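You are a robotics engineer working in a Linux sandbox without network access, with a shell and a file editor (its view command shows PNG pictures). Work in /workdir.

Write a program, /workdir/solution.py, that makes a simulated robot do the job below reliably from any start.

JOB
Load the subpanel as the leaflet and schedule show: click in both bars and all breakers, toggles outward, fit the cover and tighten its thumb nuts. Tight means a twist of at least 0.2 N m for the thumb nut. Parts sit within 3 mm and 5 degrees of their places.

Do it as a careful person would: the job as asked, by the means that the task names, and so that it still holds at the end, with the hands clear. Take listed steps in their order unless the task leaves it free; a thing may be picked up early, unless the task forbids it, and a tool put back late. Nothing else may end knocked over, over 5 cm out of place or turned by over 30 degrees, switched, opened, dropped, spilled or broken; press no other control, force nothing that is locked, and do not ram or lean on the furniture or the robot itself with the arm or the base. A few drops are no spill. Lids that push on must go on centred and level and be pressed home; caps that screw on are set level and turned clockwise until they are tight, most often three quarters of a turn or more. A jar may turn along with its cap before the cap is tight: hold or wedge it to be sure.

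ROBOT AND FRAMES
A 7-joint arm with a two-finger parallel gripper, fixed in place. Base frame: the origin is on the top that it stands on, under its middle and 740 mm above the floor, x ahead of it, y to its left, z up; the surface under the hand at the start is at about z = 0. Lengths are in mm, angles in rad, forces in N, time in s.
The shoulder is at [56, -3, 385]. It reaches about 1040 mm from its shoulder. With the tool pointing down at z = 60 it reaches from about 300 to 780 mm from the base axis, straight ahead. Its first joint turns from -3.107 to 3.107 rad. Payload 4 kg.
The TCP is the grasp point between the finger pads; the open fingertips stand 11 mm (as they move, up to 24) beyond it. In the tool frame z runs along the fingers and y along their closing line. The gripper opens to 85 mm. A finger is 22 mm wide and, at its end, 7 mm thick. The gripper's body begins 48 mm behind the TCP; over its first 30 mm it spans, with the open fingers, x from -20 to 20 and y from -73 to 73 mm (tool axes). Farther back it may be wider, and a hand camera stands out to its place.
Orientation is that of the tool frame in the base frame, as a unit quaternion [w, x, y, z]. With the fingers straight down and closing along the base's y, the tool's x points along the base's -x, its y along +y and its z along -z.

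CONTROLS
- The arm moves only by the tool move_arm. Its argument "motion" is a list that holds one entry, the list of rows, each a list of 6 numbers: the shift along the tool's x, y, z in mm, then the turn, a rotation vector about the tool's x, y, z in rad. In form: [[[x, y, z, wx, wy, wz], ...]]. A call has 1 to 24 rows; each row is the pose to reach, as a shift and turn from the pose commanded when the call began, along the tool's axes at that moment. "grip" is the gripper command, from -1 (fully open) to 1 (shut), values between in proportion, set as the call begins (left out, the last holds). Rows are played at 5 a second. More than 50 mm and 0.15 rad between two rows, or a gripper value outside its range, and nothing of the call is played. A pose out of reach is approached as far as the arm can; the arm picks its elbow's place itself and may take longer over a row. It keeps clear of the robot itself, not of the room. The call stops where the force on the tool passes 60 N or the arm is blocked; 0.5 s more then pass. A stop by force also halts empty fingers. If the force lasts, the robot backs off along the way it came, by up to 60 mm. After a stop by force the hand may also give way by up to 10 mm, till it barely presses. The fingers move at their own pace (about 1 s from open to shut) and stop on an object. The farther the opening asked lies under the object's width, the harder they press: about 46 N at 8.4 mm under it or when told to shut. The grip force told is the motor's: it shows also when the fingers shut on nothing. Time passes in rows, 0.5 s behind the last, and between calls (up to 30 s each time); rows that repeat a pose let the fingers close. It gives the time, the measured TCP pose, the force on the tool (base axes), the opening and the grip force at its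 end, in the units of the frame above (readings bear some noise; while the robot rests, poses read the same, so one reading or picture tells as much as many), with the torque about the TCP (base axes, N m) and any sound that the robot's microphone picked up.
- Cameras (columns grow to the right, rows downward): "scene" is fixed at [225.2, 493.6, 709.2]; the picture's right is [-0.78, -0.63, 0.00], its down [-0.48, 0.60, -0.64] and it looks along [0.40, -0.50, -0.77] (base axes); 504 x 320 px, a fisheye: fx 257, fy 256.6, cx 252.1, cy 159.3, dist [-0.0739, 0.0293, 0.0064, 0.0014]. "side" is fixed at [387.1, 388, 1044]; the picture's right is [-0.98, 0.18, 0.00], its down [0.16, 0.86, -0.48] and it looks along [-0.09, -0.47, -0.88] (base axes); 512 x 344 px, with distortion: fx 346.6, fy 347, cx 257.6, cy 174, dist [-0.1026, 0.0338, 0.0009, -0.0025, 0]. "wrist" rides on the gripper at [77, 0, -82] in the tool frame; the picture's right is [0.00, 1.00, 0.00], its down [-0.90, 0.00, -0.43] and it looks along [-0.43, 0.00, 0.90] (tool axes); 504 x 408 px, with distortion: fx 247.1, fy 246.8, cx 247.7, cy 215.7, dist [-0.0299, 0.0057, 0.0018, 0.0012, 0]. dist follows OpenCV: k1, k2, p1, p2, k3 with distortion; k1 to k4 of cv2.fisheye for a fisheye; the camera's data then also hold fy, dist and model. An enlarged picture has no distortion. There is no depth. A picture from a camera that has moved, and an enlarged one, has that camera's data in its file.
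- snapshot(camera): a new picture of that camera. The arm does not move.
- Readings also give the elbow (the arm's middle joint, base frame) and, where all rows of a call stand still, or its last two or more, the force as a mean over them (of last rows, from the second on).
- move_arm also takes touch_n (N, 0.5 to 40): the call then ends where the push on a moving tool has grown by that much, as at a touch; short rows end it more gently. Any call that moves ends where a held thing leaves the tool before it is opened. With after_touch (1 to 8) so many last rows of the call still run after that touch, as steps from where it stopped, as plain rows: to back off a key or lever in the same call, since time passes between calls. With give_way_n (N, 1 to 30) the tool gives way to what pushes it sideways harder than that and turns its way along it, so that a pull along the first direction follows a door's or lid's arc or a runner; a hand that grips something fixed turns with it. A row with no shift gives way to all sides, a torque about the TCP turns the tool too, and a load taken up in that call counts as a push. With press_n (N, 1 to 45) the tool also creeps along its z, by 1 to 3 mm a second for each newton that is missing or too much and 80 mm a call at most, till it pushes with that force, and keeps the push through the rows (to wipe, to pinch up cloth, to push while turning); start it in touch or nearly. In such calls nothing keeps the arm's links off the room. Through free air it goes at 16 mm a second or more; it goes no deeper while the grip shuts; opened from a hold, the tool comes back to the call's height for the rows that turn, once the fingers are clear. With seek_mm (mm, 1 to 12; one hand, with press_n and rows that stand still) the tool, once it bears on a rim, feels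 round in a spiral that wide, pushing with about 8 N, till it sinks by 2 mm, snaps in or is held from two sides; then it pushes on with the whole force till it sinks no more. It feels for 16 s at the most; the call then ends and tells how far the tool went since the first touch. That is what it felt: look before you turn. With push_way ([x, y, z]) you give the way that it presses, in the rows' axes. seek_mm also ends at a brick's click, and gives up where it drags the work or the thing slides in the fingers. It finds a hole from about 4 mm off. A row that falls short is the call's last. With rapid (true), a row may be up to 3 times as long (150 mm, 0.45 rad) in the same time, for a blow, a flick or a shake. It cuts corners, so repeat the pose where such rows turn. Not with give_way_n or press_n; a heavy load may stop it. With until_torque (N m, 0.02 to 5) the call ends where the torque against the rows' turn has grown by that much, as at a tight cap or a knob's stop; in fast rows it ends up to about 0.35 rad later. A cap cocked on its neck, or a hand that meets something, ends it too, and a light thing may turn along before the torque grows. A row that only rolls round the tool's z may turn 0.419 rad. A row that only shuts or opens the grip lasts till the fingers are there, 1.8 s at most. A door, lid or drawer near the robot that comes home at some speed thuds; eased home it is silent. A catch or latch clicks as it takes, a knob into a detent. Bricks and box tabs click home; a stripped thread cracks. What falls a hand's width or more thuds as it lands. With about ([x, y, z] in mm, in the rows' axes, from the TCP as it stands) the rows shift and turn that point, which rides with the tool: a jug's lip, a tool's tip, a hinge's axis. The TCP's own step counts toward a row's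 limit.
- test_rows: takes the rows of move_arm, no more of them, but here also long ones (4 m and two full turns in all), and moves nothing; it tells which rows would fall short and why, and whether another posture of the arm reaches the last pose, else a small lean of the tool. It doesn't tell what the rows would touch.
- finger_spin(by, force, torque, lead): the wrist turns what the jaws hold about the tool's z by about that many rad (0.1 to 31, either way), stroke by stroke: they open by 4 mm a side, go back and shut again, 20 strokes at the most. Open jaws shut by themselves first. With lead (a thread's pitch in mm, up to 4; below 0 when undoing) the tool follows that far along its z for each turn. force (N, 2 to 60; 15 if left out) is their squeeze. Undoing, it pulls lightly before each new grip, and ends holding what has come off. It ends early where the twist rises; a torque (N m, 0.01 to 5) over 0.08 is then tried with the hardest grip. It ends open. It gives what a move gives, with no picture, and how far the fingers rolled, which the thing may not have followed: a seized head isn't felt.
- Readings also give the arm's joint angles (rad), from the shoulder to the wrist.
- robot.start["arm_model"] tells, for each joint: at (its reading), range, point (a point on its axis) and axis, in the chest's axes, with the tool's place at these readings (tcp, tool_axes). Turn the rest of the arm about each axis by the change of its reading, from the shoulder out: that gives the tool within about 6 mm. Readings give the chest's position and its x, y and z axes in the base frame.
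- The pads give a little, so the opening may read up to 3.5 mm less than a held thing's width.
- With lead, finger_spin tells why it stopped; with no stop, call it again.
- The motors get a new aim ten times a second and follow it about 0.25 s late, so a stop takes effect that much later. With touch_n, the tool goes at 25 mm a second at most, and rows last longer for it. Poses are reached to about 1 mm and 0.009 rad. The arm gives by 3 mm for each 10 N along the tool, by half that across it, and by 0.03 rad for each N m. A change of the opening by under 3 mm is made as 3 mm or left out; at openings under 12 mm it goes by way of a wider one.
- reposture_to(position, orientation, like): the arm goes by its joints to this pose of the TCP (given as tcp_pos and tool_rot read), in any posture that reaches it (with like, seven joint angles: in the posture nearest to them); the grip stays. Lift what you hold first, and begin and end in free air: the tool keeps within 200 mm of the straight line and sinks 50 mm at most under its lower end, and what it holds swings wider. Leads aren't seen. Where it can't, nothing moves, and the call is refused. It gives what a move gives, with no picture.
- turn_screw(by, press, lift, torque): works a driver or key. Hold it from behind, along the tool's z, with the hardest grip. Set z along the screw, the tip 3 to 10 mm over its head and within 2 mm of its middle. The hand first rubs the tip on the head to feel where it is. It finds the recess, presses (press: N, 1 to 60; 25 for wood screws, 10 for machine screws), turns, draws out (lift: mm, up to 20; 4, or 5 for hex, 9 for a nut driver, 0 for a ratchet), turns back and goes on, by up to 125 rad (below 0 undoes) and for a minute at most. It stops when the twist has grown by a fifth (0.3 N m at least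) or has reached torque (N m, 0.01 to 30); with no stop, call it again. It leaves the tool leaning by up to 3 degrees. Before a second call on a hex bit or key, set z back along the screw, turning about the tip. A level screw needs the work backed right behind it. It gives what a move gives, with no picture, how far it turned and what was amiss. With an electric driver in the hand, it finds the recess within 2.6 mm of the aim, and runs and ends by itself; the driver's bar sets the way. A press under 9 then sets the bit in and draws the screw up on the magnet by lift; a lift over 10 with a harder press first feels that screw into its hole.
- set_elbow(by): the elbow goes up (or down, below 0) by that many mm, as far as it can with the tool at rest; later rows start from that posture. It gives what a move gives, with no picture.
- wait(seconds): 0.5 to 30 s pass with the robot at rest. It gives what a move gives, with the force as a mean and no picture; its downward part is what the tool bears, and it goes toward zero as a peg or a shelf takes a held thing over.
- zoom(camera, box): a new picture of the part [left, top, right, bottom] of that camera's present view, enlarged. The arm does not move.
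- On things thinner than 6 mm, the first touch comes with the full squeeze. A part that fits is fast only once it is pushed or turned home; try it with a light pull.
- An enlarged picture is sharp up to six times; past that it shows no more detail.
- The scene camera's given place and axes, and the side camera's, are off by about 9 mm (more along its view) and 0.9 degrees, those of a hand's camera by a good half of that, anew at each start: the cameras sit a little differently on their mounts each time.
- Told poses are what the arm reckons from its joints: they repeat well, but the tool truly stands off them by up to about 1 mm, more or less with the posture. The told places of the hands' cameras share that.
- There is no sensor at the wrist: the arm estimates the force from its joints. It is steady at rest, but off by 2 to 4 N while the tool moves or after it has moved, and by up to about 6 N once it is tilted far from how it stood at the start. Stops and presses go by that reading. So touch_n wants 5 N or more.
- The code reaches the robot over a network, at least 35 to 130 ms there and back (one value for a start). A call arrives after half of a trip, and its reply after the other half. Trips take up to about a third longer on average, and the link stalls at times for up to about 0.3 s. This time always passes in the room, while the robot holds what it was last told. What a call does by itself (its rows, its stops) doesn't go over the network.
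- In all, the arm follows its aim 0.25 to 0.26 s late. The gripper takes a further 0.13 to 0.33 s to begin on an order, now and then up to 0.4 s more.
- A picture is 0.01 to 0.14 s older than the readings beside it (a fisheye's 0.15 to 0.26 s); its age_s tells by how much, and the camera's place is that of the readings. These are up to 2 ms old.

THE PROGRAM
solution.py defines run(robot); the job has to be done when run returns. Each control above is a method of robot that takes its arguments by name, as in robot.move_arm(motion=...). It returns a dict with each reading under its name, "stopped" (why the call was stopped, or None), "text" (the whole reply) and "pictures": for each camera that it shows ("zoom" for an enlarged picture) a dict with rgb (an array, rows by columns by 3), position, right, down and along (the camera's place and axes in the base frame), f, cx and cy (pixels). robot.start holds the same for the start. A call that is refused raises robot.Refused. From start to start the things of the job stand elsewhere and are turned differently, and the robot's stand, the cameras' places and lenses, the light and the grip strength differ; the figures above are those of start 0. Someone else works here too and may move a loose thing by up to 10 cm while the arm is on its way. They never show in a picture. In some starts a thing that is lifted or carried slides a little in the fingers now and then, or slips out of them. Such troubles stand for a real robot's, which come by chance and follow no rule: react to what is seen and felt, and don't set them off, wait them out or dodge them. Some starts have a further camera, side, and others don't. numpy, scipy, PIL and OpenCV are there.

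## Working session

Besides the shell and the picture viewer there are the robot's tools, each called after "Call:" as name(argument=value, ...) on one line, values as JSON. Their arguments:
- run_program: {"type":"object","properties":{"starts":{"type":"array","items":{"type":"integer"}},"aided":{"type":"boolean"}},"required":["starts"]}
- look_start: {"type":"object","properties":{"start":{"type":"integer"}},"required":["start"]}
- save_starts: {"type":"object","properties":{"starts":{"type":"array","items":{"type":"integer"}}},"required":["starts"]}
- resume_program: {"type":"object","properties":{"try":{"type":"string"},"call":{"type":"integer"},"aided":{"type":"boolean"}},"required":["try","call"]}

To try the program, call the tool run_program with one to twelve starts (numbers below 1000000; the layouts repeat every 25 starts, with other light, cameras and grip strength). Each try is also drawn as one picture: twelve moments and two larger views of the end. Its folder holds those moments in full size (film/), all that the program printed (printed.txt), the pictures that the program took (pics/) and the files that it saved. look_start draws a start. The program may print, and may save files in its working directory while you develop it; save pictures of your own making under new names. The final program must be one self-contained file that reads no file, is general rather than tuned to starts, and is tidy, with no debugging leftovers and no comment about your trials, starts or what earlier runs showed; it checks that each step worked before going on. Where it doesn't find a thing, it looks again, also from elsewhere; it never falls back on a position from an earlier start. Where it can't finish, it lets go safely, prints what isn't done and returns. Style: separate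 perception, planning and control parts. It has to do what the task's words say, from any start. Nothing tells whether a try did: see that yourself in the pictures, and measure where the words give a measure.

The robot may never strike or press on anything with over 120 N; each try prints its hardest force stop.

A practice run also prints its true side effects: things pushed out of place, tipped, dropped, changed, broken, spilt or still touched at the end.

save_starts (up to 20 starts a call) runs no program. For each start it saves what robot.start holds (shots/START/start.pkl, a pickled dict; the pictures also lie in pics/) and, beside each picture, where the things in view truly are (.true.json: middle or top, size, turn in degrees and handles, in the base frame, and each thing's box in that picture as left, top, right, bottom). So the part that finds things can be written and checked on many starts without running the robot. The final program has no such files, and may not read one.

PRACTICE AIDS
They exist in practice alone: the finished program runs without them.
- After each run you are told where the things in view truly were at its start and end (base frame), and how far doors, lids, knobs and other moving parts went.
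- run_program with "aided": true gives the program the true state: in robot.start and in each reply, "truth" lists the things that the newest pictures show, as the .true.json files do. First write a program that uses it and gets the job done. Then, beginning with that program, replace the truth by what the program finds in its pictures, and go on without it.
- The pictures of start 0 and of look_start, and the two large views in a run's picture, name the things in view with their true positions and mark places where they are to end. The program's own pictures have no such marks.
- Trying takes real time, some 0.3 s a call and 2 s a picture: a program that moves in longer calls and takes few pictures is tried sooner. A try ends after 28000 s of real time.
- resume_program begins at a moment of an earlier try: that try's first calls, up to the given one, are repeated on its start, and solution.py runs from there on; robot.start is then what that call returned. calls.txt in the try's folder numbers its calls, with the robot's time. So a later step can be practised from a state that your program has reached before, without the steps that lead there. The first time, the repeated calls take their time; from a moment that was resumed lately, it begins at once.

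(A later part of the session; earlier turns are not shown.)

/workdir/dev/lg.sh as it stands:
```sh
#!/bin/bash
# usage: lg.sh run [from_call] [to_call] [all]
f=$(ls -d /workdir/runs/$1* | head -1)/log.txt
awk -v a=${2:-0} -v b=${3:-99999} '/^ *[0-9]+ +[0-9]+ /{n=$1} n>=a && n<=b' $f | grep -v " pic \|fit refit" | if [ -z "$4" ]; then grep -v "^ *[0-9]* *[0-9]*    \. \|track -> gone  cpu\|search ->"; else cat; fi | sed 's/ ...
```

Call:
run_program(starts=[440,441,442,443,444,445,446,447,448,449,450,451], aided=false)

```text
start 440: the program ran to its end; ended at 1894 s after 948 calls; force stops 0; side effects: none; picture: runs/058_start440/film.png
truly, at the start (base frame, mm): subpanel middle [349.0, -72.0, 42.0], turned -133.0 degrees; panel cover middle [95.0, -316.0, 9.0], turned -124.0 degrees; neutral bar middle [360.0, -570.0, 7.0], turned 142.0 degrees; ground bar middle [303.0, -450.0, 7.0], turned -30.0 degrees; dryer breaker middle [271.0, 267.0, 25.0], turned -162.0 degrees; fifteen amp breaker middle [534.0, 252.0, 34.0], turned 137.0 degrees; ground fault breaker middle [522.0, 64.0, 12.0], turned 46.0 degrees; fifteen amp breaker middle [703.0, 106.0, 12.0], turned 117.0 degrees; fifteen amp breaker middle [637.0, 274.0, 34.0], turned -144.0 degrees; ground fault breaker middle [461.0, 362.0, 12.0], turned -107.0 degrees; twenty amp breaker middle [782.0, 50.0, 12.0], turned 50.0 degrees; arc fault breaker middle [444.0, 164.0, 12.0], turned 15.0 degrees; twenty amp breaker middle [783.0, 214.0, 12.0], turned -109.0 degrees; range breaker middle [639.0, 175.0, 34.0], turned -124.0 degrees; arc fault breaker middle [590.0, -89.0, 12.0], turned 59.0 degrees; twenty amp breaker middle [656.0, 9.0, 12.0], turned -22.0 degrees
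truly, at the end (base frame, mm): subpanel middle [349.0, -72.0, 42.0], turned -133.0 degrees; panel cover middle [349.0, -73.0, 75.0], turned -132.0 degrees; neutral bar middle [426.0, 11.0, 47.0], turned -132.0 degrees; ground bar middle [273.0, -155.0, 47.0], turned 48.0 degrees; dryer breaker middle [424.0, -85.0, 48.0], turned -133.0 degrees; fifteen amp breaker middle [396.0, -59.0, 48.0], turned -133.0 degrees; ground fault breaker middle [321.0, 10.0, 48.0], turned -133.0 degrees; fifteen amp breaker middle [340.0, -7.0, 48.0], turned -133.0 degrees; fifteen amp breaker middle [359.0, -24.0, 48.0], turned -133.0 degrees; ground fault breaker middle [377.0, -42.0, 48.0], turned -133.0 degrees; twenty amp breaker middle [265.0, -51.0, 48.0], turned -133.0 degrees; arc fault breaker middle [284.0, -68.0, 48.0], turned -133.0 degrees; twenty amp breaker middle [340.0, -120.0, 48.0], turned -133.0 degrees; range breaker middle [312.0, -94.0, 48.0], turned -133.0 degrees; arc fault breaker middle [359.0, -137.0, 48.0], turned -133.0 degrees; twenty amp breaker middle [377.0, -154.0, 48.0], turned -133.0 degrees
15 A breaker, left column, place 2: the fingers met something; trying again
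20 A breaker, right column, place 3: it is no longer where it was; trying again
arc fault breaker, right column, place 5: it slipped out of the fingers; trying 
20 A breaker, right column, place 6: the fingers met something; trying again
step 16 t=1894 real=2617

start 441: the program ran to its end; ended at 462 s after 182 calls; force stops 0; side effects: none; picture: runs/058_start441/film.png
truly, at the start (base frame, mm): subpanel middle [310.0, 200.0, 42.0], turned -90.0 degrees; panel cover middle [297.0, -149.0, 9.0], turned -97.0 degrees; neutral bar middle [479.0, 136.0, 7.0], turned 165.0 degrees; ground bar middle [576.0, -276.0, 7.0], turned 61.0 degrees; dryer breaker middle [371.0, 658.0, 25.0], turned -175.0 degrees; fifteen amp breaker middle [461.0, 539.0, 12.0], turned 74.0 degrees; ground fault breaker middle [150.0, 497.0, 12.0], turned 138.0 degrees; fifteen amp breaker middle [357.0, 520.0, 12.0], turned 172.0 degrees; fifteen amp breaker middle [150.0, 718.0, 12.0], turned -140.0 degrees; ground fault breaker middle [489.0, 417.0, 12.0], turned 119.0 degrees; twenty amp breaker middle [289.0, 642.0, 34.0], turned -74.0 degrees; arc fault breaker middle [252.0, 510.0, 12.0], turned -166.0 degrees; twenty amp breaker middle [374.0, 404.0, 12.0], turned -46.0 degrees; range breaker middle [489.0, 689.0, 25.0], turned 96.0 degrees; arc fault breaker middle [231.0, 391.0, 12.0], turned -49.0 degrees; twenty amp breaker middle [39.0, 468.0, 12.0], turned -111.0 degrees
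truly, at the end (base frame, mm): subpanel middle [310.0, 200.0, 42.0], turned -90.0 degrees; panel cover middle [297.0, -149.0, 9.0], turned -97.0 degrees; neutral bar middle [310.0, 313.0, 47.0], turned 90.0 degrees; ground bar middle [591.0, -79.0, 45.0], turned 0.0 degrees; dryer breaker middle [371.0, 658.0, 25.0], turned -175.0 degrees; fifteen amp breaker middle [461.0, 539.0, 12.0], turned 74.0 degrees; ground fault breaker middle [150.0, 497.0, 12.0], turned 138.0 degrees; fifteen amp breaker middle [357.0, 520.0, 12.0], turned 172.0 degrees; fifteen amp breaker middle [150.0, 718.0, 12.0], turned -140.0 degrees; ground fault breaker middle [489.0, 417.0, 12.0], turned 119.0 degrees; twenty amp breaker middle [289.0, 642.0, 34.0], turned -74.0 degrees; arc fault breaker middle [252.0, 510.0, 12.0], turned -166.0 degrees; twenty amp breaker middle [374.0, 404.0, 12.0], turned -46.0 degrees; range breaker middle [489.0, 689.0, 25.0], turned 96.0 degrees; arc fault breaker middle [231.0, 391.0, 12.0], turned -49.0 degrees; twenty amp breaker middle [39.0, 468.0, 12.0], turned -111.0 degrees
neutral bar, left holder: it is no longer where it was; trying again
ground bar, right holder: the hand cannot get there; trying again
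ground bar, right holder: the hand cannot get there; trying again
ground bar, right holder: the hand cannot get there; trying again
ground bar, right holder: the hand cannot get there; trying again
ground bar, right holder: the hand cannot get there; trying again
ground bar, right holder: the hand cannot get there; trying again
ground bar, right holder: the hand cannot get there; trying again
ground bar, right holder: the hand cannot get there; trying again
ground bar, right holder: the hand cannot get there; trying again
ground bar, right holder: the hand cannot get there; trying again
ground bar, right holder: the hand cannot get there; trying again
ground bar, right holder: the hand cannot get there; trying again
Stopped: the ground bar would not go to its place. Not done: ground bar (right h
step 1 t=462 real=978

start 442: the program ran to its end; ended at 2008 s after 953 calls; force stops 0; side effects: none; picture: runs/058_start442/film.png
truly, at the start (base frame, mm): subpanel middle [310.0, 250.0, 42.0], turned -90.0 degrees; panel cover middle [303.0, -123.0, 9.0], turned -86.0 degrees; neutral bar middle [581.0, -48.0, 7.0], turned 118.0 degrees; ground bar middle [566.0, -249.0, 7.0], turned -93.0 degrees; dryer breaker middle [452.0, 542.0, 25.0], turned -137.0 degrees; fifteen amp breaker middle [214.0, 489.0, 12.0], turned -85.0 degrees; ground fault breaker middle [491.0, 292.0, 12.0], turned 77.0 degrees; fifteen amp breaker middle [124.0, 552.0, 12.0], turned -83.0 degrees; fifteen amp breaker middle [281.0, 753.0, 12.0], turned 26.0 degrees; ground fault breaker middle [293.0, 484.0, 34.0], turned -104.0 degrees; twenty amp breaker middle [462.0, 707.0, 12.0], turned -81.0 degrees; arc fault breaker middle [124.0, 675.0, 12.0], turned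 12.0 degrees; twenty amp breaker middle [342.0, 584.0, 12.0], turned 88.0 degrees; range breaker middle [236.0, 614.0, 25.0], turned 36.0 degrees; arc fault breaker middle [113.0, 448.0, 12.0], turned 157.0 degrees; twenty amp breaker middle [357.0, 476.0, 34.0], turned -87.0 degrees
truly, at the end (base frame, mm): subpanel middle [310.0, 250.0, 42.0], turned -90.0 degrees; panel cover middle [311.0, 250.0, 75.0], turned -90.0 degrees; neutral bar middle [310.0, 363.0, 47.0], turned 90.0 degrees; ground bar middle [310.0, 137.0, 47.0], turned 90.0 degrees; dryer breaker middle [374.0, 291.0, 48.0], turned -90.0 degrees; fifteen amp breaker middle [259.0, 292.0, 48.0], turned -90.0 degrees; ground fault breaker middle [310.0, 292.0, 48.0], turned -90.0 degrees; fifteen amp breaker middle [285.0, 292.0, 48.0], turned -90.0 degrees; fifteen amp breaker middle [336.0, 292.0, 48.0], turned -91.0 degrees; ground fault breaker middle [234.0, 292.0, 48.0], turned -90.0 degrees; twenty amp breaker middle [234.0, 209.0, 48.0], turned -90.0 degrees; arc fault breaker middle [259.0, 209.0, 48.0], turned -90.0 degrees; twenty amp breaker middle [386.0, 208.0, 48.0], turned -90.0 degrees; range breaker middle [297.0, 209.0, 48.0], turned -90.0 degrees; arc fault breaker middle [361.0, 209.0, 48.0], turned -90.0 degrees; twenty amp breaker middle [336.0, 209.0, 48.0], turned -90.0 degrees
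neutral bar, left holder: it cannot be made out in the fingers; trying again
step 16 t=2008 real=2707

start 443: the program ran to its end; ended at 1944 s after 916 calls; force stops 0; side effects: none; picture: runs/058_start443/film.png
truly, at the start (base frame, mm): subpanel middle [310.0, 250.0, 42.0], turned -90.0 degrees; panel cover middle [282.0, -80.0, 9.0], turned -100.0 degrees; neutral bar middle [488.0, 65.0, 7.0], turned -173.0 degrees; ground bar middle [558.0, -253.0, 7.0], turned -116.0 degrees; dryer breaker middle [486.0, 782.0, 25.0], turned 150.0 degrees; fifteen amp breaker middle [255.0, 602.0, 34.0], turned 68.0 degrees; ground fault breaker middle [339.0, 671.0, 12.0], turned -72.0 degrees; fifteen amp breaker middle [210.0, 691.0, 12.0], turned 136.0 degrees; fifteen amp breaker middle [31.0, 662.0, 12.0], turned -80.0 degrees; ground fault breaker middle [241.0, 475.0, 12.0], turned 13.0 degrees; twenty amp breaker middle [360.0, 577.0, 12.0], turned -140.0 degrees; arc fault breaker middle [104.0, 517.0, 12.0], turned 105.0 degrees; twenty amp breaker middle [492.0, 567.0, 12.0], turned 123.0 degrees; range breaker middle [330.0, 793.0, 25.0], turned -164.0 degrees; arc fault breaker middle [30.0, 297.0, 12.0], turned -5.0 degrees; twenty amp breaker middle [401.0, 452.0, 12.0], turned 31.0 degrees
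truly, at the end (base frame, mm): subpanel middle [310.0, 250.0, 42.0], turned -90.0 degrees; panel cover middle [310.0, 250.0, 75.0], turned -90.0 degrees; neutral bar middle [310.0, 363.0, 47.0], turned -90.0 degrees; ground bar middle [310.0, 137.0, 47.0], turned 90.0 degrees; dryer breaker middle [374.0, 292.0, 48.0], turned -90.0 degrees; fifteen amp breaker middle [285.0, 292.0, 48.0], turned -90.0 degrees; ground fault breaker middle [234.0, 292.0, 48.0], turned -90.0 degrees; fifteen amp breaker middle [259.0, 292.0, 48.0], turned -90.0 degrees; fifteen amp breaker middle [336.0, 292.0, 48.0], turned -90.0 degrees; ground fault breaker middle [310.0, 292.0, 48.0], turned -90.0 degrees; twenty amp breaker middle [336.0, 209.0, 48.0], turned -90.0 degrees; arc fault breaker middle [361.0, 209.0, 48.0], turned -90.0 degrees; twenty amp breaker middle [234.0, 209.0, 48.0], turned -90.0 degrees; range breaker middle [297.0, 209.0, 48.0], turned -90.0 degrees; arc fault breaker middle [259.0, 209.0, 48.0], turned -90.0 degrees; twenty amp breaker middle [386.0, 209.0, 48.0], turned -90.0 degrees
step 16 t=1944 real=2655

start 444: the program ran to its end; ended at 1914 s after 946 calls; force stops 0; side effects: none; picture: runs/058_start444/film.png
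truly, at the start (base frame, mm): subpanel middle [298.0, 41.0, 42.0], turned -93.0 degrees; panel cover middle [280.0, -297.0, 9.0], turned -82.0 degrees; neutral bar middle [473.0, -67.0, 7.0], turned 12.0 degrees; ground bar middle [577.0, -303.0, 7.0], turned -19.0 degrees; dryer breaker middle [471.0, 332.0, 25.0], turned -179.0 degrees; fifteen amp breaker middle [182.0, 586.0, 12.0], turned -84.0 degrees; ground fault breaker middle [231.0, 273.0, 34.0], turned -96.0 degrees; fifteen amp breaker middle [149.0, 479.0, 12.0], turned -147.0 degrees; fifteen amp breaker middle [374.0, 242.0, 12.0], turned -154.0 degrees; ground fault breaker middle [101.0, 357.0, 12.0], turned 16.0 degrees; twenty amp breaker middle [499.0, 420.0, 12.0], turned 156.0 degrees; arc fault breaker middle [263.0, 422.0, 34.0], turned -86.0 degrees; twenty amp breaker middle [353.0, 432.0, 12.0], turned -96.0 degrees; range breaker middle [456.0, 537.0, 25.0], turned -179.0 degrees; arc fault breaker middle [159.0, 259.0, 12.0], turned -178.0 degrees; twenty amp breaker middle [318.0, 315.0, 12.0], turned 170.0 degrees
truly, at the end (base frame, mm): subpanel middle [298.0, 41.0, 42.0], turned -93.0 degrees; panel cover middle [298.0, 41.0, 75.0], turned -93.0 degrees; neutral bar middle [304.0, 154.0, 47.0], turned 87.0 degrees; ground bar middle [292.0, -72.0, 47.0], turned 87.0 degrees; dryer breaker middle [364.0, 80.0, 48.0], turned -93.0 degrees; fifteen amp breaker middle [249.0, 85.0, 48.0], turned -93.0 degrees; ground fault breaker middle [224.0, 87.0, 48.0], turned -93.0 degrees; fifteen amp breaker middle [275.0, 84.0, 48.0], turned -93.0 degrees; fifteen amp breaker middle [326.0, 81.0, 48.0], turned -93.0 degrees; ground fault breaker middle [300.0, 83.0, 48.0], turned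 -93.0 degrees; twenty amp breaker middle [321.0, -1.0, 48.0], turned -93.0 degrees; arc fault breaker middle [245.0, 2.0, 48.0], turned -93.0 degrees; twenty amp breaker middle [220.0, 4.0, 48.0], turned -93.0 degrees; range breaker middle [283.0, 1.0, 48.0], turned -93.0 degrees; arc fault breaker middle [347.0, -3.0, 48.0], turned -93.0 degrees; twenty amp breaker middle [372.0, -4.0, 48.0], turned -93.0 degrees
step 16 t=1914 real=2570

start 445: the program ran to its end; ended at 2158 s after 1064 calls; force stops 0; side effects: none; picture: runs/058_start445/film.png
truly, at the start (base frame, mm): subpanel middle [289.0, 141.0, 42.0], turned -89.0 degrees; panel cover middle [291.0, -202.0, 9.0], turned -75.0 degrees; neutral bar middle [477.0, -42.0, 9.0], turned -1.0 degrees; ground bar middle [546.0, -127.0, 7.0], turned 173.0 degrees; dryer breaker middle [368.0, 394.0, 25.0], turned -37.0 degrees; fifteen amp breaker middle [206.0, 661.0, 12.0], turned 15.0 degrees; ground fault breaker middle [495.0, 456.0, 12.0], turned -109.0 degrees; fifteen amp breaker middle [242.0, 608.0, 12.0], turned -131.0 degrees; fifteen amp breaker middle [121.0, 350.0, 12.0], turned -96.0 degrees; ground fault breaker middle [484.0, 119.0, 12.0], turned 134.0 degrees; twenty amp breaker middle [267.0, 471.0, 12.0], turned 104.0 degrees; arc fault breaker middle [158.0, 475.0, 12.0], turned -69.0 degrees; twenty amp breaker middle [499.0, 622.0, 12.0], turned 84.0 degrees; range breaker middle [370.0, 553.0, 34.0], turned -81.0 degrees; arc fault breaker middle [233.0, 353.0, 12.0], turned 56.0 degrees; twenty amp breaker middle [372.0, 673.0, 12.0], turned -118.0 degrees
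truly, at the end (base frame, mm): subpanel middle [288.0, 141.0, 42.0], turned -89.0 degrees; panel cover middle [288.0, 141.0, 75.0], turned -89.0 degrees; neutral bar middle [286.0, 254.0, 47.0], turned 91.0 degrees; ground bar middle [290.0, 28.0, 47.0], turned -90.0 degrees; dryer breaker middle [351.0, 184.0, 48.0], turned -89.0 degrees; fifteen amp breaker middle [313.0, 183.0, 48.0], turned -89.0 degrees; ground fault breaker middle [287.0, 183.0, 48.0], turned -89.0 degrees; fifteen amp breaker middle [262.0, 182.0, 48.0], turned -89.0 degrees; fifteen amp breaker middle [237.0, 182.0, 48.0], turned -89.0 degrees; ground fault breaker middle [211.0, 181.0, 48.0], turned -89.0 degrees; twenty amp breaker middle [365.0, 101.0, 48.0], turned -89.0 degrees; arc fault breaker middle [340.0, 101.0, 48.0], turned -89.0 degrees; twenty amp breaker middle [314.0, 100.0, 48.0], turned -89.0 degrees; range breaker middle [276.0, 100.0, 48.0], turned -89.0 degrees; arc fault breaker middle [238.0, 99.0, 48.0], turned -89.0 degrees; twenty amp breaker middle [213.0, 99.0, 48.0], turned -89.0 degrees
dryer breaker, left column, place 1: it is no longer where it was; trying again
dryer breaker, left column, place 1: the fingers met something; trying again
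15 A breaker, left column, place 4: it slipped out of the fingers; trying again
20 A breaker, right column, place 3: it slipped out of the fingers; trying again
arc fault breaker, right column, place 5: it slipped out of the fingers; trying 
20 A breaker, right column, place 6: it slipped out of the fingers; trying again
step 16 t=2158 real=2900

start 446: the program ran to its end; ended at 2089 s after 1046 calls; force stops 0; side effects: none; picture: runs/058_start446/film.png
truly, at the start (base frame, mm): subpanel middle [310.0, 150.0, 42.0], turned -90.0 degrees; panel cover middle [236.0, -241.0, 9.0], turned 88.0 degrees; neutral bar middle [288.0, -52.0, 7.0], turned -80.0 degrees; ground bar middle [486.0, -209.0, 7.0], turned -15.0 degrees; dryer breaker middle [464.0, 510.0, 25.0], turned -15.0 degrees; fifteen amp breaker middle [74.0, 343.0, 12.0], turned -28.0 degrees; ground fault breaker middle [204.0, 364.0, 34.0], turned -97.0 degrees; fifteen amp breaker middle [231.0, 579.0, 12.0], turned 53.0 degrees; fifteen amp breaker middle [327.0, 592.0, 12.0], turned 32.0 degrees; ground fault breaker middle [477.0, 142.0, 12.0], turned -101.0 degrees; twenty amp breaker middle [110.0, 576.0, 12.0], turned 50.0 degrees; arc fault breaker middle [397.0, 428.0, 12.0], turned 37.0 degrees; twenty amp breaker middle [302.0, 467.0, 12.0], turned -71.0 degrees; range breaker middle [461.0, 648.0, 25.0], turned 171.0 degrees; arc fault breaker middle [270.0, 357.0, 34.0], turned -115.0 degrees; twenty amp breaker middle [403.0, 348.0, 12.0], turned -156.0 degrees
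truly, at the end (base frame, mm): subpanel middle [310.0, 150.0, 42.0], turned -90.0 degrees; panel cover middle [311.0, 150.0, 75.0], turned 90.0 degrees; neutral bar middle [310.0, 263.0, 47.0], turned -90.0 degrees; ground bar middle [310.0, 37.0, 47.0], turned -91.0 degrees; dryer breaker middle [374.0, 192.0, 48.0], turned -90.0 degrees; fifteen amp breaker middle [336.0, 192.0, 48.0], turned -90.0 degrees; ground fault breaker middle [310.0, 192.0, 48.0], turned -90.0 degrees; fifteen amp breaker middle [260.0, 192.0, 48.0], turned -90.0 degrees; fifteen amp breaker middle [285.0, 192.0, 48.0], turned -90.0 degrees; ground fault breaker middle [234.0, 192.0, 48.0], turned -90.0 degrees; twenty amp breaker middle [386.0, 109.0, 48.0], turned -90.0 degrees; arc fault breaker middle [259.0, 109.0, 48.0], turned -90.0 degrees; twenty amp breaker middle [234.0, 109.0, 48.0], turned -90.0 degrees; range breaker middle [298.0, 109.0, 48.0], turned -90.0 degrees; arc fault breaker middle [361.0, 109.0, 48.0], turned -90.0 degrees; twenty amp breaker middle [336.0, 109.0, 48.0], turned -90.0 degrees
20 A breaker, right column, place 3: it does not go in; trying again
range breaker, right column, place 4: it is no longer where it was; trying again
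arc fault breaker, right column, place 5: it slipped out of the fingers; trying 
step 16 t=2089 real=2839

start 447: the program ran to its end; ended at 2260 s after 1089 calls; force stops 0; side effects: none; picture: runs/058_start447/film.png
truly, at the start (base frame, mm): subpanel middle [292.0, 195.0, 42.0], turned -88.0 degrees; panel cover middle [274.0, -157.0, 9.0], turned -85.0 degrees; neutral bar middle [504.0, -47.0, 9.0], turned 5.0 degrees; ground bar middle [500.0, -338.0, 7.0], turned 128.0 degrees; dryer breaker middle [411.0, 509.0, 25.0], turned -2.0 degrees; fifteen amp breaker middle [41.0, 659.0, 12.0], turned 24.0 degrees; ground fault breaker middle [64.0, 310.0, 12.0], turned -9.0 degrees; fifteen amp breaker middle [382.0, 378.0, 34.0], turned 11.0 degrees; fifteen amp breaker middle [372.0, 424.0, 12.0], turned -5.0 degrees; ground fault breaker middle [103.0, 455.0, 12.0], turned 171.0 degrees; twenty amp breaker middle [277.0, 431.0, 12.0], turned -172.0 degrees; arc fault breaker middle [153.0, 622.0, 12.0], turned 85.0 degrees; twenty amp breaker middle [368.0, 630.0, 34.0], turned -94.0 degrees; range breaker middle [448.0, 657.0, 25.0], turned 108.0 degrees; arc fault breaker middle [256.0, 553.0, 12.0], turned -54.0 degrees; twenty amp breaker middle [269.0, 746.0, 12.0], turned -176.0 degrees
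truly, at the end (base frame, mm): subpanel middle [293.0, 195.0, 42.0], turned -88.0 degrees; panel cover middle [294.0, 195.0, 75.0], turned -88.0 degrees; neutral bar middle [289.0, 308.0, 47.0], turned 92.0 degrees; ground bar middle [296.0, 82.0, 47.0], turned 91.0 degrees; dryer breaker middle [355.0, 239.0, 48.0], turned -88.0 degrees; fifteen amp breaker middle [266.0, 236.0, 48.0], turned -88.0 degrees; ground fault breaker middle [215.0, 235.0, 48.0], turned -88.0 degrees; fifteen amp breaker middle [317.0, 238.0, 48.0], turned -88.0 degrees; fifteen amp breaker middle [241.0, 235.0, 48.0], turned -88.0 degrees; ground fault breaker middle [291.0, 237.0, 48.0], turned -88.0 degrees; twenty amp breaker middle [319.0, 155.0, 48.0], turned -88.0 degrees; arc fault breaker middle [345.0, 155.0, 48.0], turned -88.0 degrees; twenty amp breaker middle [370.0, 156.0, 48.0], turned -88.0 degrees; range breaker middle [281.0, 153.0, 48.0], turned -88.0 degrees; arc fault breaker middle [243.0, 152.0, 48.0], turned -88.0 degrees; twenty amp breaker middle [218.0, 152.0, 48.0], turned -88.0 degrees
neutral bar, left holder: it slipped out of the fingers; trying again
ground fault breaker, left column, place 3: it slipped out of the fingers; tryin
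ground fault breaker, left column, place 3: it slipped out of the fingers; tryin
ground fault breaker, left column, place 6: it slipped out of the fingers; tryin
arc fault breaker, right column, place 5: it slipped out of the fingers; trying 
step 16 t=2260 real=3011

start 448: the program ran to its end; ended at 2031 s after 1032 calls; force stops 0; side effects: none; picture: runs/058_start448/film.png
truly, at the start (base frame, mm): subpanel middle [291.0, 192.0, 42.0], turned -89.0 degrees; panel cover middle [300.0, -147.0, 9.0], turned -86.0 degrees; neutral bar middle [599.0, -80.0, 7.0], turned -98.0 degrees; ground bar middle [504.0, -289.0, 7.0], turned 45.0 degrees; dryer breaker middle [439.0, 535.0, 25.0], turned -44.0 degrees; fifteen amp breaker middle [58.0, 473.0, 12.0], turned 45.0 degrees; ground fault breaker middle [184.0, 412.0, 12.0], turned 115.0 degrees; fifteen amp breaker middle [383.0, 410.0, 12.0], turned -94.0 degrees; fifteen amp breaker middle [284.0, 398.0, 12.0], turned -24.0 degrees; ground fault breaker middle [506.0, 493.0, 12.0], turned 151.0 degrees; twenty amp breaker middle [288.0, 556.0, 12.0], turned 158.0 degrees; arc fault breaker middle [467.0, 399.0, 12.0], turned 140.0 degrees; twenty amp breaker middle [499.0, 666.0, 12.0], turned -129.0 degrees; range breaker middle [171.0, 734.0, 25.0], turned 26.0 degrees; arc fault breaker middle [307.0, 665.0, 12.0], turned 97.0 degrees; twenty amp breaker middle [103.0, 606.0, 12.0], turned 160.0 degrees
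truly, at the end (base frame, mm): subpanel middle [292.0, 192.0, 42.0], turned -89.0 degrees; panel cover middle [292.0, 192.0, 75.0], turned -89.0 degrees; neutral bar middle [290.0, 305.0, 47.0], turned 91.0 degrees; ground bar middle [294.0, 79.0, 47.0], turned 91.0 degrees; dryer breaker middle [355.0, 235.0, 48.0], turned -89.0 degrees; fifteen amp breaker middle [266.0, 233.0, 48.0], turned -89.0 degrees; ground fault breaker middle [215.0, 232.0, 48.0], turned -89.0 degrees; fifteen amp breaker middle [240.0, 232.0, 48.0], turned -89.0 degrees; fifteen amp breaker middle [316.0, 234.0, 48.0], turned -89.0 degrees; ground fault breaker middle [291.0, 233.0, 48.0], turned -88.0 degrees; twenty amp breaker middle [318.0, 151.0, 48.0], turned -89.0 degrees; arc fault breaker middle [344.0, 151.0, 48.0], turned -89.0 degrees; twenty amp breaker middle [217.0, 149.0, 48.0], turned -89.0 degrees; range breaker middle [280.0, 150.0, 48.0], turned -89.0 degrees; arc fault breaker middle [242.0, 149.0, 48.0], turned -89.0 degrees; twenty amp breaker middle [369.0, 152.0, 48.0], turned -89.0 degrees
step 16 t=2030 real=2724

start 449: the program ran to its end; ended at 2151 s after 1054 calls; force stops 0; side effects: none; picture: runs/058_start449/film.png
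truly, at the start (base frame, mm): subpanel middle [275.0, 141.0, 42.0], turned -87.0 degrees; panel cover middle [234.0, -202.0, 9.0], turned -91.0 degrees; neutral bar middle [487.0, -148.0, 9.0], turned 8.0 degrees; ground bar middle [539.0, -273.0, 7.0], turned -120.0 degrees; dryer breaker middle [382.0, 390.0, 25.0], turned 96.0 degrees; fifteen amp breaker middle [289.0, 386.0, 12.0], turned -123.0 degrees; ground fault breaker middle [186.0, 383.0, 12.0], turned -141.0 degrees; fifteen amp breaker middle [307.0, 664.0, 12.0], turned 27.0 degrees; fifteen amp breaker middle [136.0, 648.0, 12.0], turned -176.0 degrees; ground fault breaker middle [510.0, 581.0, 12.0], turned -105.0 degrees; twenty amp breaker middle [267.0, 541.0, 12.0], turned -26.0 degrees; arc fault breaker middle [382.0, 505.0, 12.0], turned 111.0 degrees; twenty amp breaker middle [128.0, 574.0, 12.0], turned 12.0 degrees; range breaker middle [480.0, 367.0, 25.0], turned 6.0 degrees; arc fault breaker middle [60.0, 442.0, 12.0], turned -146.0 degrees; twenty amp breaker middle [481.0, 226.0, 12.0], turned 67.0 degrees
truly, at the end (base frame, mm): subpanel middle [275.0, 143.0, 42.0], turned -87.0 degrees; panel cover middle [276.0, 142.0, 75.0], turned -87.0 degrees; neutral bar middle [270.0, 255.0, 47.0], turned 93.0 degrees; ground bar middle [280.0, 30.0, 47.0], turned 93.0 degrees; dryer breaker middle [337.0, 187.0, 48.0], turned -87.0 degrees; fifteen amp breaker middle [299.0, 185.0, 48.0], turned -87.0 degrees; ground fault breaker middle [273.0, 184.0, 48.0], turned -88.0 degrees; fifteen amp breaker middle [222.0, 182.0, 48.0], turned -87.0 degrees; fifteen amp breaker middle [248.0, 183.0, 48.0], turned -87.0 degrees; ground fault breaker middle [197.0, 181.0, 48.0], turned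 -87.0 degrees; twenty amp breaker middle [302.0, 102.0, 48.0], turned -87.0 degrees; arc fault breaker middle [226.0, 99.0, 48.0], turned -87.0 degrees; twenty amp breaker middle [353.0, 105.0, 48.0], turned -87.0 degrees; range breaker middle [264.0, 100.0, 48.0], turned -87.0 degrees; arc fault breaker middle [328.0, 103.0, 48.0], turned -87.0 degrees; twenty amp breaker middle [201.0, 98.0, 48.0], turned -87.0 degrees
15 A breaker, left column, place 4: it does not go in; trying again
ground fault breaker, left column, place 6: it slipped out of the fingers; tryin
arc fault breaker, right column, place 2: it slipped out of the fingers; trying 
20 A breaker, right column, place 3: it slipped out of the fingers; trying again
range breaker, right column, place 4: it slipped out of the fingers; trying agai
20 A breaker, right column, place 6: it slipped out of the fingers; trying again
step 16 t=2151 real=2898

start 450: the program ran to its end; ended at 2169 s after 1086 calls; force stops 0; side effects: none; picture: runs/058_start450/film.png
truly, at the start (base frame, mm): subpanel middle [189.0, -270.0, 42.0], turned -134.0 degrees; panel cover middle [-114.0, -476.0, 9.0], turned -161.0 degrees; neutral bar middle [150.0, -709.0, 7.0], turned -55.0 degrees; ground bar middle [149.0, -606.0, 9.0], turned -62.0 degrees; dryer breaker middle [521.0, -147.0, 25.0], turned -44.0 degrees; fifteen amp breaker middle [222.0, 45.0, 12.0], turned -141.0 degrees; ground fault breaker middle [167.0, -35.0, 34.0], turned -137.0 degrees; fifteen amp breaker middle [666.0, -42.0, 12.0], turned -61.0 degrees; fifteen amp breaker middle [456.0, -41.0, 12.0], turned 80.0 degrees; ground fault breaker middle [439.0, -202.0, 12.0], turned -20.0 degrees; twenty amp breaker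 middle [518.0, 168.0, 12.0], turned 100.0 degrees; arc fault breaker middle [592.0, 98.0, 12.0], turned 166.0 degrees; twenty amp breaker middle [414.0, 46.0, 12.0], turned -48.0 degrees; range breaker middle [551.0, 1.0, 25.0], turned -46.0 degrees; arc fault breaker middle [217.0, 169.0, 12.0], turned -138.0 degrees; twenty amp breaker middle [326.0, -86.0, 12.0], turned 126.0 degrees
truly, at the end (base frame, mm): subpanel middle [189.0, -270.0, 42.0], turned -134.0 degrees; panel cover middle [189.0, -270.0, 75.0], turned -134.0 degrees; neutral bar middle [267.0, -188.0, 47.0], turned -134.0 degrees; ground bar middle [111.0, -351.0, 47.0], turned 46.0 degrees; dryer breaker middle [263.0, -284.0, 48.0], turned -134.0 degrees; fifteen amp breaker middle [181.0, -205.0, 48.0], turned -134.0 degrees; ground fault breaker middle [163.0, -187.0, 48.0], turned -134.0 degrees; fifteen amp breaker middle [236.0, -257.0, 48.0], turned -134.0 degrees; fifteen amp breaker middle [199.0, -222.0, 48.0], turned -135.0 degrees; ground fault breaker middle [218.0, -240.0, 48.0], turned -134.0 degrees; twenty amp breaker middle [178.0, -317.0, 48.0], turned -134.0 degrees; arc fault breaker middle [197.0, -335.0, 48.0], turned -134.0 degrees; twenty amp breaker middle [105.0, -247.0, 48.0], turned -134.0 degrees; range breaker middle [151.0, -291.0, 48.0], turned -134.0 degrees; arc fault breaker middle [124.0, -264.0, 48.0], turned -134.0 degrees; twenty amp breaker middle [215.0, -353.0, 48.0], turned -134.0 degrees
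15 A breaker, left column, place 5: the fingers met something; trying again
step 16 t=2169 real=2929

start 451: the program ran to its end; ended at 2063 s after 1057 calls; force stops 0; side effects: none; picture: runs/058_start451/film.png
truly, at the start (base frame, mm): subpanel middle [283.0, 60.0, 42.0], turned -91.0 degrees; panel cover middle [187.0, -303.0, 9.0], turned -116.0 degrees; neutral bar middle [472.0, -81.0, 7.0], turned 0.0 degrees; ground bar middle [672.0, -261.0, 7.0], turned 152.0 degrees; dryer breaker middle [309.0, 483.0, 25.0], turned 42.0 degrees; fifteen amp breaker middle [363.0, 352.0, 12.0], turned 92.0 degrees; ground fault breaker middle [81.0, 314.0, 12.0], turned 136.0 degrees; fifteen amp breaker middle [492.0, 176.0, 12.0], turned -88.0 degrees; fifteen amp breaker middle [186.0, 522.0, 12.0], turned 74.0 degrees; ground fault breaker middle [480.0, 373.0, 12.0], turned 79.0 degrees; twenty amp breaker middle [468.0, 268.0, 12.0], turned 9.0 degrees; arc fault breaker middle [224.0, 362.0, 12.0], turned -45.0 degrees; twenty amp breaker middle [432.0, 500.0, 12.0], turned 106.0 degrees; range breaker middle [324.0, 592.0, 25.0], turned -22.0 degrees; arc fault breaker middle [228.0, 258.0, 12.0], turned 9.0 degrees; twenty amp breaker middle [488.0, 61.0, 12.0], turned 138.0 degrees
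truly, at the end (base frame, mm): subpanel middle [284.0, 60.0, 42.0], turned -91.0 degrees; panel cover middle [284.0, 60.0, 75.0], turned -91.0 degrees; neutral bar middle [285.0, 173.0, 47.0], turned 89.0 degrees; ground bar middle [282.0, -53.0, 47.0], turned -91.0 degrees; dryer breaker middle [348.0, 100.0, 48.0], turned -91.0 degrees; fifteen amp breaker middle [259.0, 102.0, 48.0], turned -91.0 degrees; ground fault breaker middle [284.0, 101.0, 48.0], turned -91.0 degrees; fifteen amp breaker middle [233.0, 102.0, 48.0], turned -91.0 degrees; fifteen amp breaker middle [310.0, 101.0, 48.0], turned -91.0 degrees; ground fault breaker middle [208.0, 102.0, 48.0], turned -91.0 degrees; twenty amp breaker middle [207.0, 19.0, 48.0], turned -91.0 degrees; arc fault breaker middle [334.0, 17.0, 48.0], turned -91.0 degrees; twenty amp breaker middle [359.0, 17.0, 48.0], turned -91.0 degrees; range breaker middle [270.0, 18.0, 48.0], turned -91.0 degrees; arc fault breaker middle [232.0, 19.0, 48.0], turned -91.0 degrees; twenty amp breaker middle [308.0, 18.0, 48.0], turned -91.0 degrees
20 A breaker, right column, place 1: it does not go in; trying again
arc fault breaker, right column, place 2: it slipped out of the fingers; trying 
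step 16 t=2063 real=2832
```

```bash
cd /workdir && cat dev/cfg.py && W=170 dev/lg.sh 058_start441 1 200 | head -150 | cut -c1-170
```

```text
CFG=dict(cut=80)
 19 31 sight s=0.74 seen=0.71 [ 0.7 1.6 -6.4 -0.3 -0. -178.6]
 19 31 cal 1 [-1.8 0.8 -6. 0.2 0. -0.1] [313.6 197.4 -0. -0. -0. -90.3]
 22 46 sight s=0.82 seen=0.70 [-4. -8.4 1.5 -0.2 -0.3 0. ]
 22 46 cal 2 [-4.5 -3.2 -5.2 0. -0.1 -0.4] [309.8 200.1 -0. -0. -0. -90. ]
 24 52 sight s=0.78 seen=0.62 [ 0.2 -0.1 0. -0.1 -0. 0. ]
 24 52 cal 3 [-4.2 -3. -5.2 0.1 -0.1 -0.4] [309.8 200.1 -0. -0. 0. -90. ]
 26 60 sight s=0.79 seen=0.66 [-0.2 -0.5 0.2 -0.1 -0.2 0.1]
 26 60 cal 4 [-4.4 -3.5 -5.3 -0. -0.1 -0.5] [309.8 200.1 -0. -0. -0. -89.8]
 28 70 sight s=0.75 seen=0.63 [ 0.1 -0.1 0.2 -0.1 -0.1 0. ]
 28 70 cal 5 [-4.4 -3.5 -5.2 -0. -0.1 -0.5] [309.8 200.1 -0. -0. -0. -89.9]
 31 79 sight s=0.76 seen=0.62 [ 0.1 0.1 -0. -0. 0. 0. ]
 31 79 cal 6 [-4.4 -3.5 -5.2 -0. -0.1 -0.5] [309.9 200.1 -0. -0. -0. -89.9]
 33 86 sight s=0.79 seen=0.67 [-0.2 -0.2 -0. -0.1 0.2 -0. ]
 33 86 cal 7 [-4.3 -3.7 -5.2 -0. -0.2 -0.4] [309.9 200.1 -0. -0. -0. -90. ]
 36 97 sight s=0.79 seen=0.63 [-0.2 -0.4 0.2 -0. -0. 0. ]
 36 97 cal 8 [-4.3 -3.6 -5.2 -0. -0.2 -0.4] [309.8 200.1 -0. -0. -0. -90. ]
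 38 105 sight s=0.84 seen=0.72 [ 0. 0. 0.1 0. -0.1 0. ]
 38 105 cal 9 [-4.4 -3.6 -5.2 -0. -0.1 -0.4] [309.8 200.1 -0. -0. -0. -90. ]
 38 105 measure_panel -> (True, array([-4.4, -3.6, -5.2, -0. , -0.1, -0.4]), array([309.8, 200.1, -0. , -0. , -0. , -90. ])) cpu=52.4
 38 105 tour 
 76 197 survey -> 2 boards
<cover [ 296 -148 9] +z s=0.77 g=1.4>
<ground fa [489 417 12] -y s=0.74 g=1.4 mis=0.10/0.47>
<arc fault [252 509 12] +y s=0.70 g=1.5 mis=0.05/0.52>
<ground fa [150 497 12] -y s=0.69 g=1.4 mis=0.15/0.64>
<20 A brea [ 39 467 12] +y s=0.67 g=1.4 mis=0.09/1.41>
<15 A brea [356 520 12] -y s=0.66 g=1.5 mis=0.14/1.69>
<arc fault [230 391 12] +y s=0.62 g=1.4 mis=0.13/0.45>
<20 A brea [373 404 12] +y s=0.61 g=1.4 mis=0.30/1.45>
<15 A brea [149 718 12] -y s=0.60 g=1.5 mis=0.13/1.52>
<range bre [489 688 25] +y s=0.57 g=1.3 mis=0.17/1.86>
<15 A brea [460 539 12] -y s=0.53 g=1.5 mis=0.24/1.33>
<dryer bre [370 658 25] -y s=0.50 g=1.4 mis=0.21/1.42>
<20 A brea [289 642 34] +z s=0.50 g=1.4 mis=0.20/1.44>
<neutral b [478 136 7] -x s=0.82 g=1.5 scr=0.0>
<ground ba [ 577 -277 7] -x s=0.78 g=1.4 scr=0.0>
<thumb nut [ 521 -126 8] +z s=0.79 g=1.5>
<thumb nut [480 6 8] +z s=0.79 g=1.5> cpu=97.9
 76 197 fill ===== 0 neutral bar left holder
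 76 197 inspect <neutral b [478 136 7] -x s=0.82 g=1.5 scr=0.0>
 81 238 inspect -> <neutral b [480 136 7] +x s=0.61 g=0.3 scr=1.0> cpu=6.0
 81 238 pick_up <neutral b [480 136 7] +x s=0.61 g=0.3 scr=1.0>
 87 254 fit confirm s=0.09 seen=0.94 [-0. -4. 2.1 -0.3 -0. -0. ]
 87 254 SETBACK it is no longer where it was
 87 254 PRINT neutral bar, left holder: it is no longer where it was; trying again
 87 254 recover 
 87 254 inspect <neutral b [480 136 7] +x s=0.61 g=0.3 scr=1.0>
 90 256 track -> gone <neutral b [480 136 7] +x s=0.61 g=0.3 scr=1.0> cpu=0.1
 90 256 inspect -> None cpu=4.6
 90 256 inspect <neutral b [491 235 7] -x s=0.81 g=0.5 scr=0.0>
 93 262 track -> gone <neutral b [480 136 7] +x s=0.61 g=0.3 scr=1.0> cpu=0.1
 98 278 track -> gone <neutral b [480 136 7] +x s=0.61 g=0.3 scr=1.0> cpu=0.1
 100 279 track -> gone <neutral b [480 136 7] +x s=0.61 g=0.3 scr=1.0> cpu=0.1
 100 279 inspect -> <neutral b [491 234 7] +x s=0.67 g=0.3 scr=2.0> cpu=6.9
 100 279 pick_up <neutral b [491 234 7] +x s=0.67 g=0.3 scr=2.0>
 105 294 fit confirm s=0.76 seen=0.95 [-0.8 0.1 -0.2 0. 0. 0. ]
 110 300 pick_up -> w=18 tilt=30 cpu=1.0
 115 311 in_hand s=0.72 seen=0.77 w=250 [-0.5 0.1 0.5 -0.1 -0. -0. ] 
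 115 311 carry -> place=False tilt=60 cpu=2.2
 115 311 set_down 
 117 316 let_go snaps=0 pops=0
 119 318 pick_up <neutral b [ 30 320 70] -y s=0.67 g=0.3 scr=2.0>
 122 326 fit confirm s=0.69 seen=1.17 [ 2. 0.1 -0.9 0. -0.3 -0.1]
 127 333 pick_up -> w=14 tilt=60 cpu=1.7
 130 340 in_hand s=0.72 seen=0.76 w=319 [-0. -0.1 -0.9 -0. -0. -0.2] 
 130 340 carry -> place=True tilt=30 cpu=1.3
 130 340 install 
 130 340 fit install s=0.67 seen=0.37 [-0.1 -0. 0.5 -0. -0. 0. ]
 138 351 let_go snaps=1 pops=0
 142 356 fill ===== 1 ground bar right holder
 142 356 inspect <ground ba [ 577 -277 7] -x s=0.78 g=1.4 scr=0.0>
 146 364 track -> gone <neutral b [480 136 7] +x s=0.61 g=0.3 scr=1.0> cpu=0.1
 149 372 track -> gone <neutral b [480 136 7] +x s=0.61 g=0.3 scr=1.0> cpu=0.1
 149 372 inspect -> <ground ba [ 576 -276 7] -x s=0.73 g=0.3 scr=1.0> cpu=4.3
 149 372 pick_up <ground ba [ 576 -276 7] -x s=0.73 g=0.3 scr=1.0>
 153 379 fit confirm s=0.78 seen=0.87 [ 0.5 -0.1 0.1 0.2 -0. 0. ]
 158 385 pick_up -> w=18 tilt=15 cpu=1.2
 160 390 in_hand s=0.84 seen=0.71 w=288 [ 0.4 -0.1 1. 0.1 0. 0. ] 
 160 390 carry -> place=False tilt=15 cpu=0.6
 160 390 set_down 
 162 395 let_go snaps=1 pops=0
 164 397 pick_up <ground ba [590 -80 7] -x s=0.73 g=0.3 scr=1.0>
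 167 405 fit confirm s=0.84 seen=0.91 [ 0.4 -0.4 0.3 -0.2 -0. -0. ]
 172 411 pick_up -> w=18 tilt=60 cpu=1.7
 176 420 in_hand s=0.76 seen=0.68 w=189 [ 0.6 0.5 0.1 -0. 0. -0. ] 
 176 420 carry -> place=False tilt=30 cpu=1.4
 176 420 set_down 
 178 425 let_go snaps=1 pops=0
 180 428 pick_up <ground ba [590 -80 45] -y s=0.73 g=0.3 scr=1.0>
 181 430 noroute
 181 430 noroute
 181 430 noroute
 181 430 noroute
 181 430 noroute
 181 430 noroute
 181 430 noroute
 181 430 noroute
 181 430 noroute
 181 430 noroute
 181 430 SETBACK the hand cannot get there
 181 430 PRINT ground bar, right holder: the hand cannot get there; trying again
 181 430 recover 
 181 430 inspect <ground ba [590 -80 45] -y s=0.73 g=0.3 scr=1.0>
 181 430 noroute
 181 430 noroute
 181 430 noroute
 181 430 noroute
 181 430 noroute
 181 430 noroute
 181 430 noroute
 181 430 noroute
 181 430 noroute
 181 430 noroute
 181 430 SETBACK the hand cannot get there
 181 430 PRINT ground bar, right holder: the hand cannot get there; trying again
 181 430 recover 
 181 430 inspect <ground ba [590 -80 45] -y s=0.73 g=0.3 scr=1.0>
 181 430 noroute
 181 430 noroute
 181 430 noroute
 181 430 noroute
 181 430 noroute
 181 430 noroute
 181 430 noroute
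 181 430 noroute
 181 430 noroute
 181 430 noroute
 181 430 SETBACK the hand cannot get there
 181 430 PRINT ground bar, right holder: the hand cannot get there; trying again
 181 430 recover 
 181 430 inspect <ground ba [590 -80 45] -y s=0.73 g=0.3 scr=1.0>
 181 430 noroute
 181 430 noroute
 181 430 noroute
 181 430 noroute
 181 430 noroute
 181 430 noroute
 181 430 noroute
 181 430 noroute
 181 430 noroute
 181 430 noroute
 181 430 SETBACK the hand cannot get there
 181 430 PRINT ground bar, right holder: the hand cannot get there; trying again
 181 430 recover 
 181 430 inspect <ground ba [590 -80 45] -y s=0.73 g=0.3 scr=1.0>
 181 430 noroute
 181 430 noroute
 181 430 noroute
 181 430 noroute
 181 430 noroute
```

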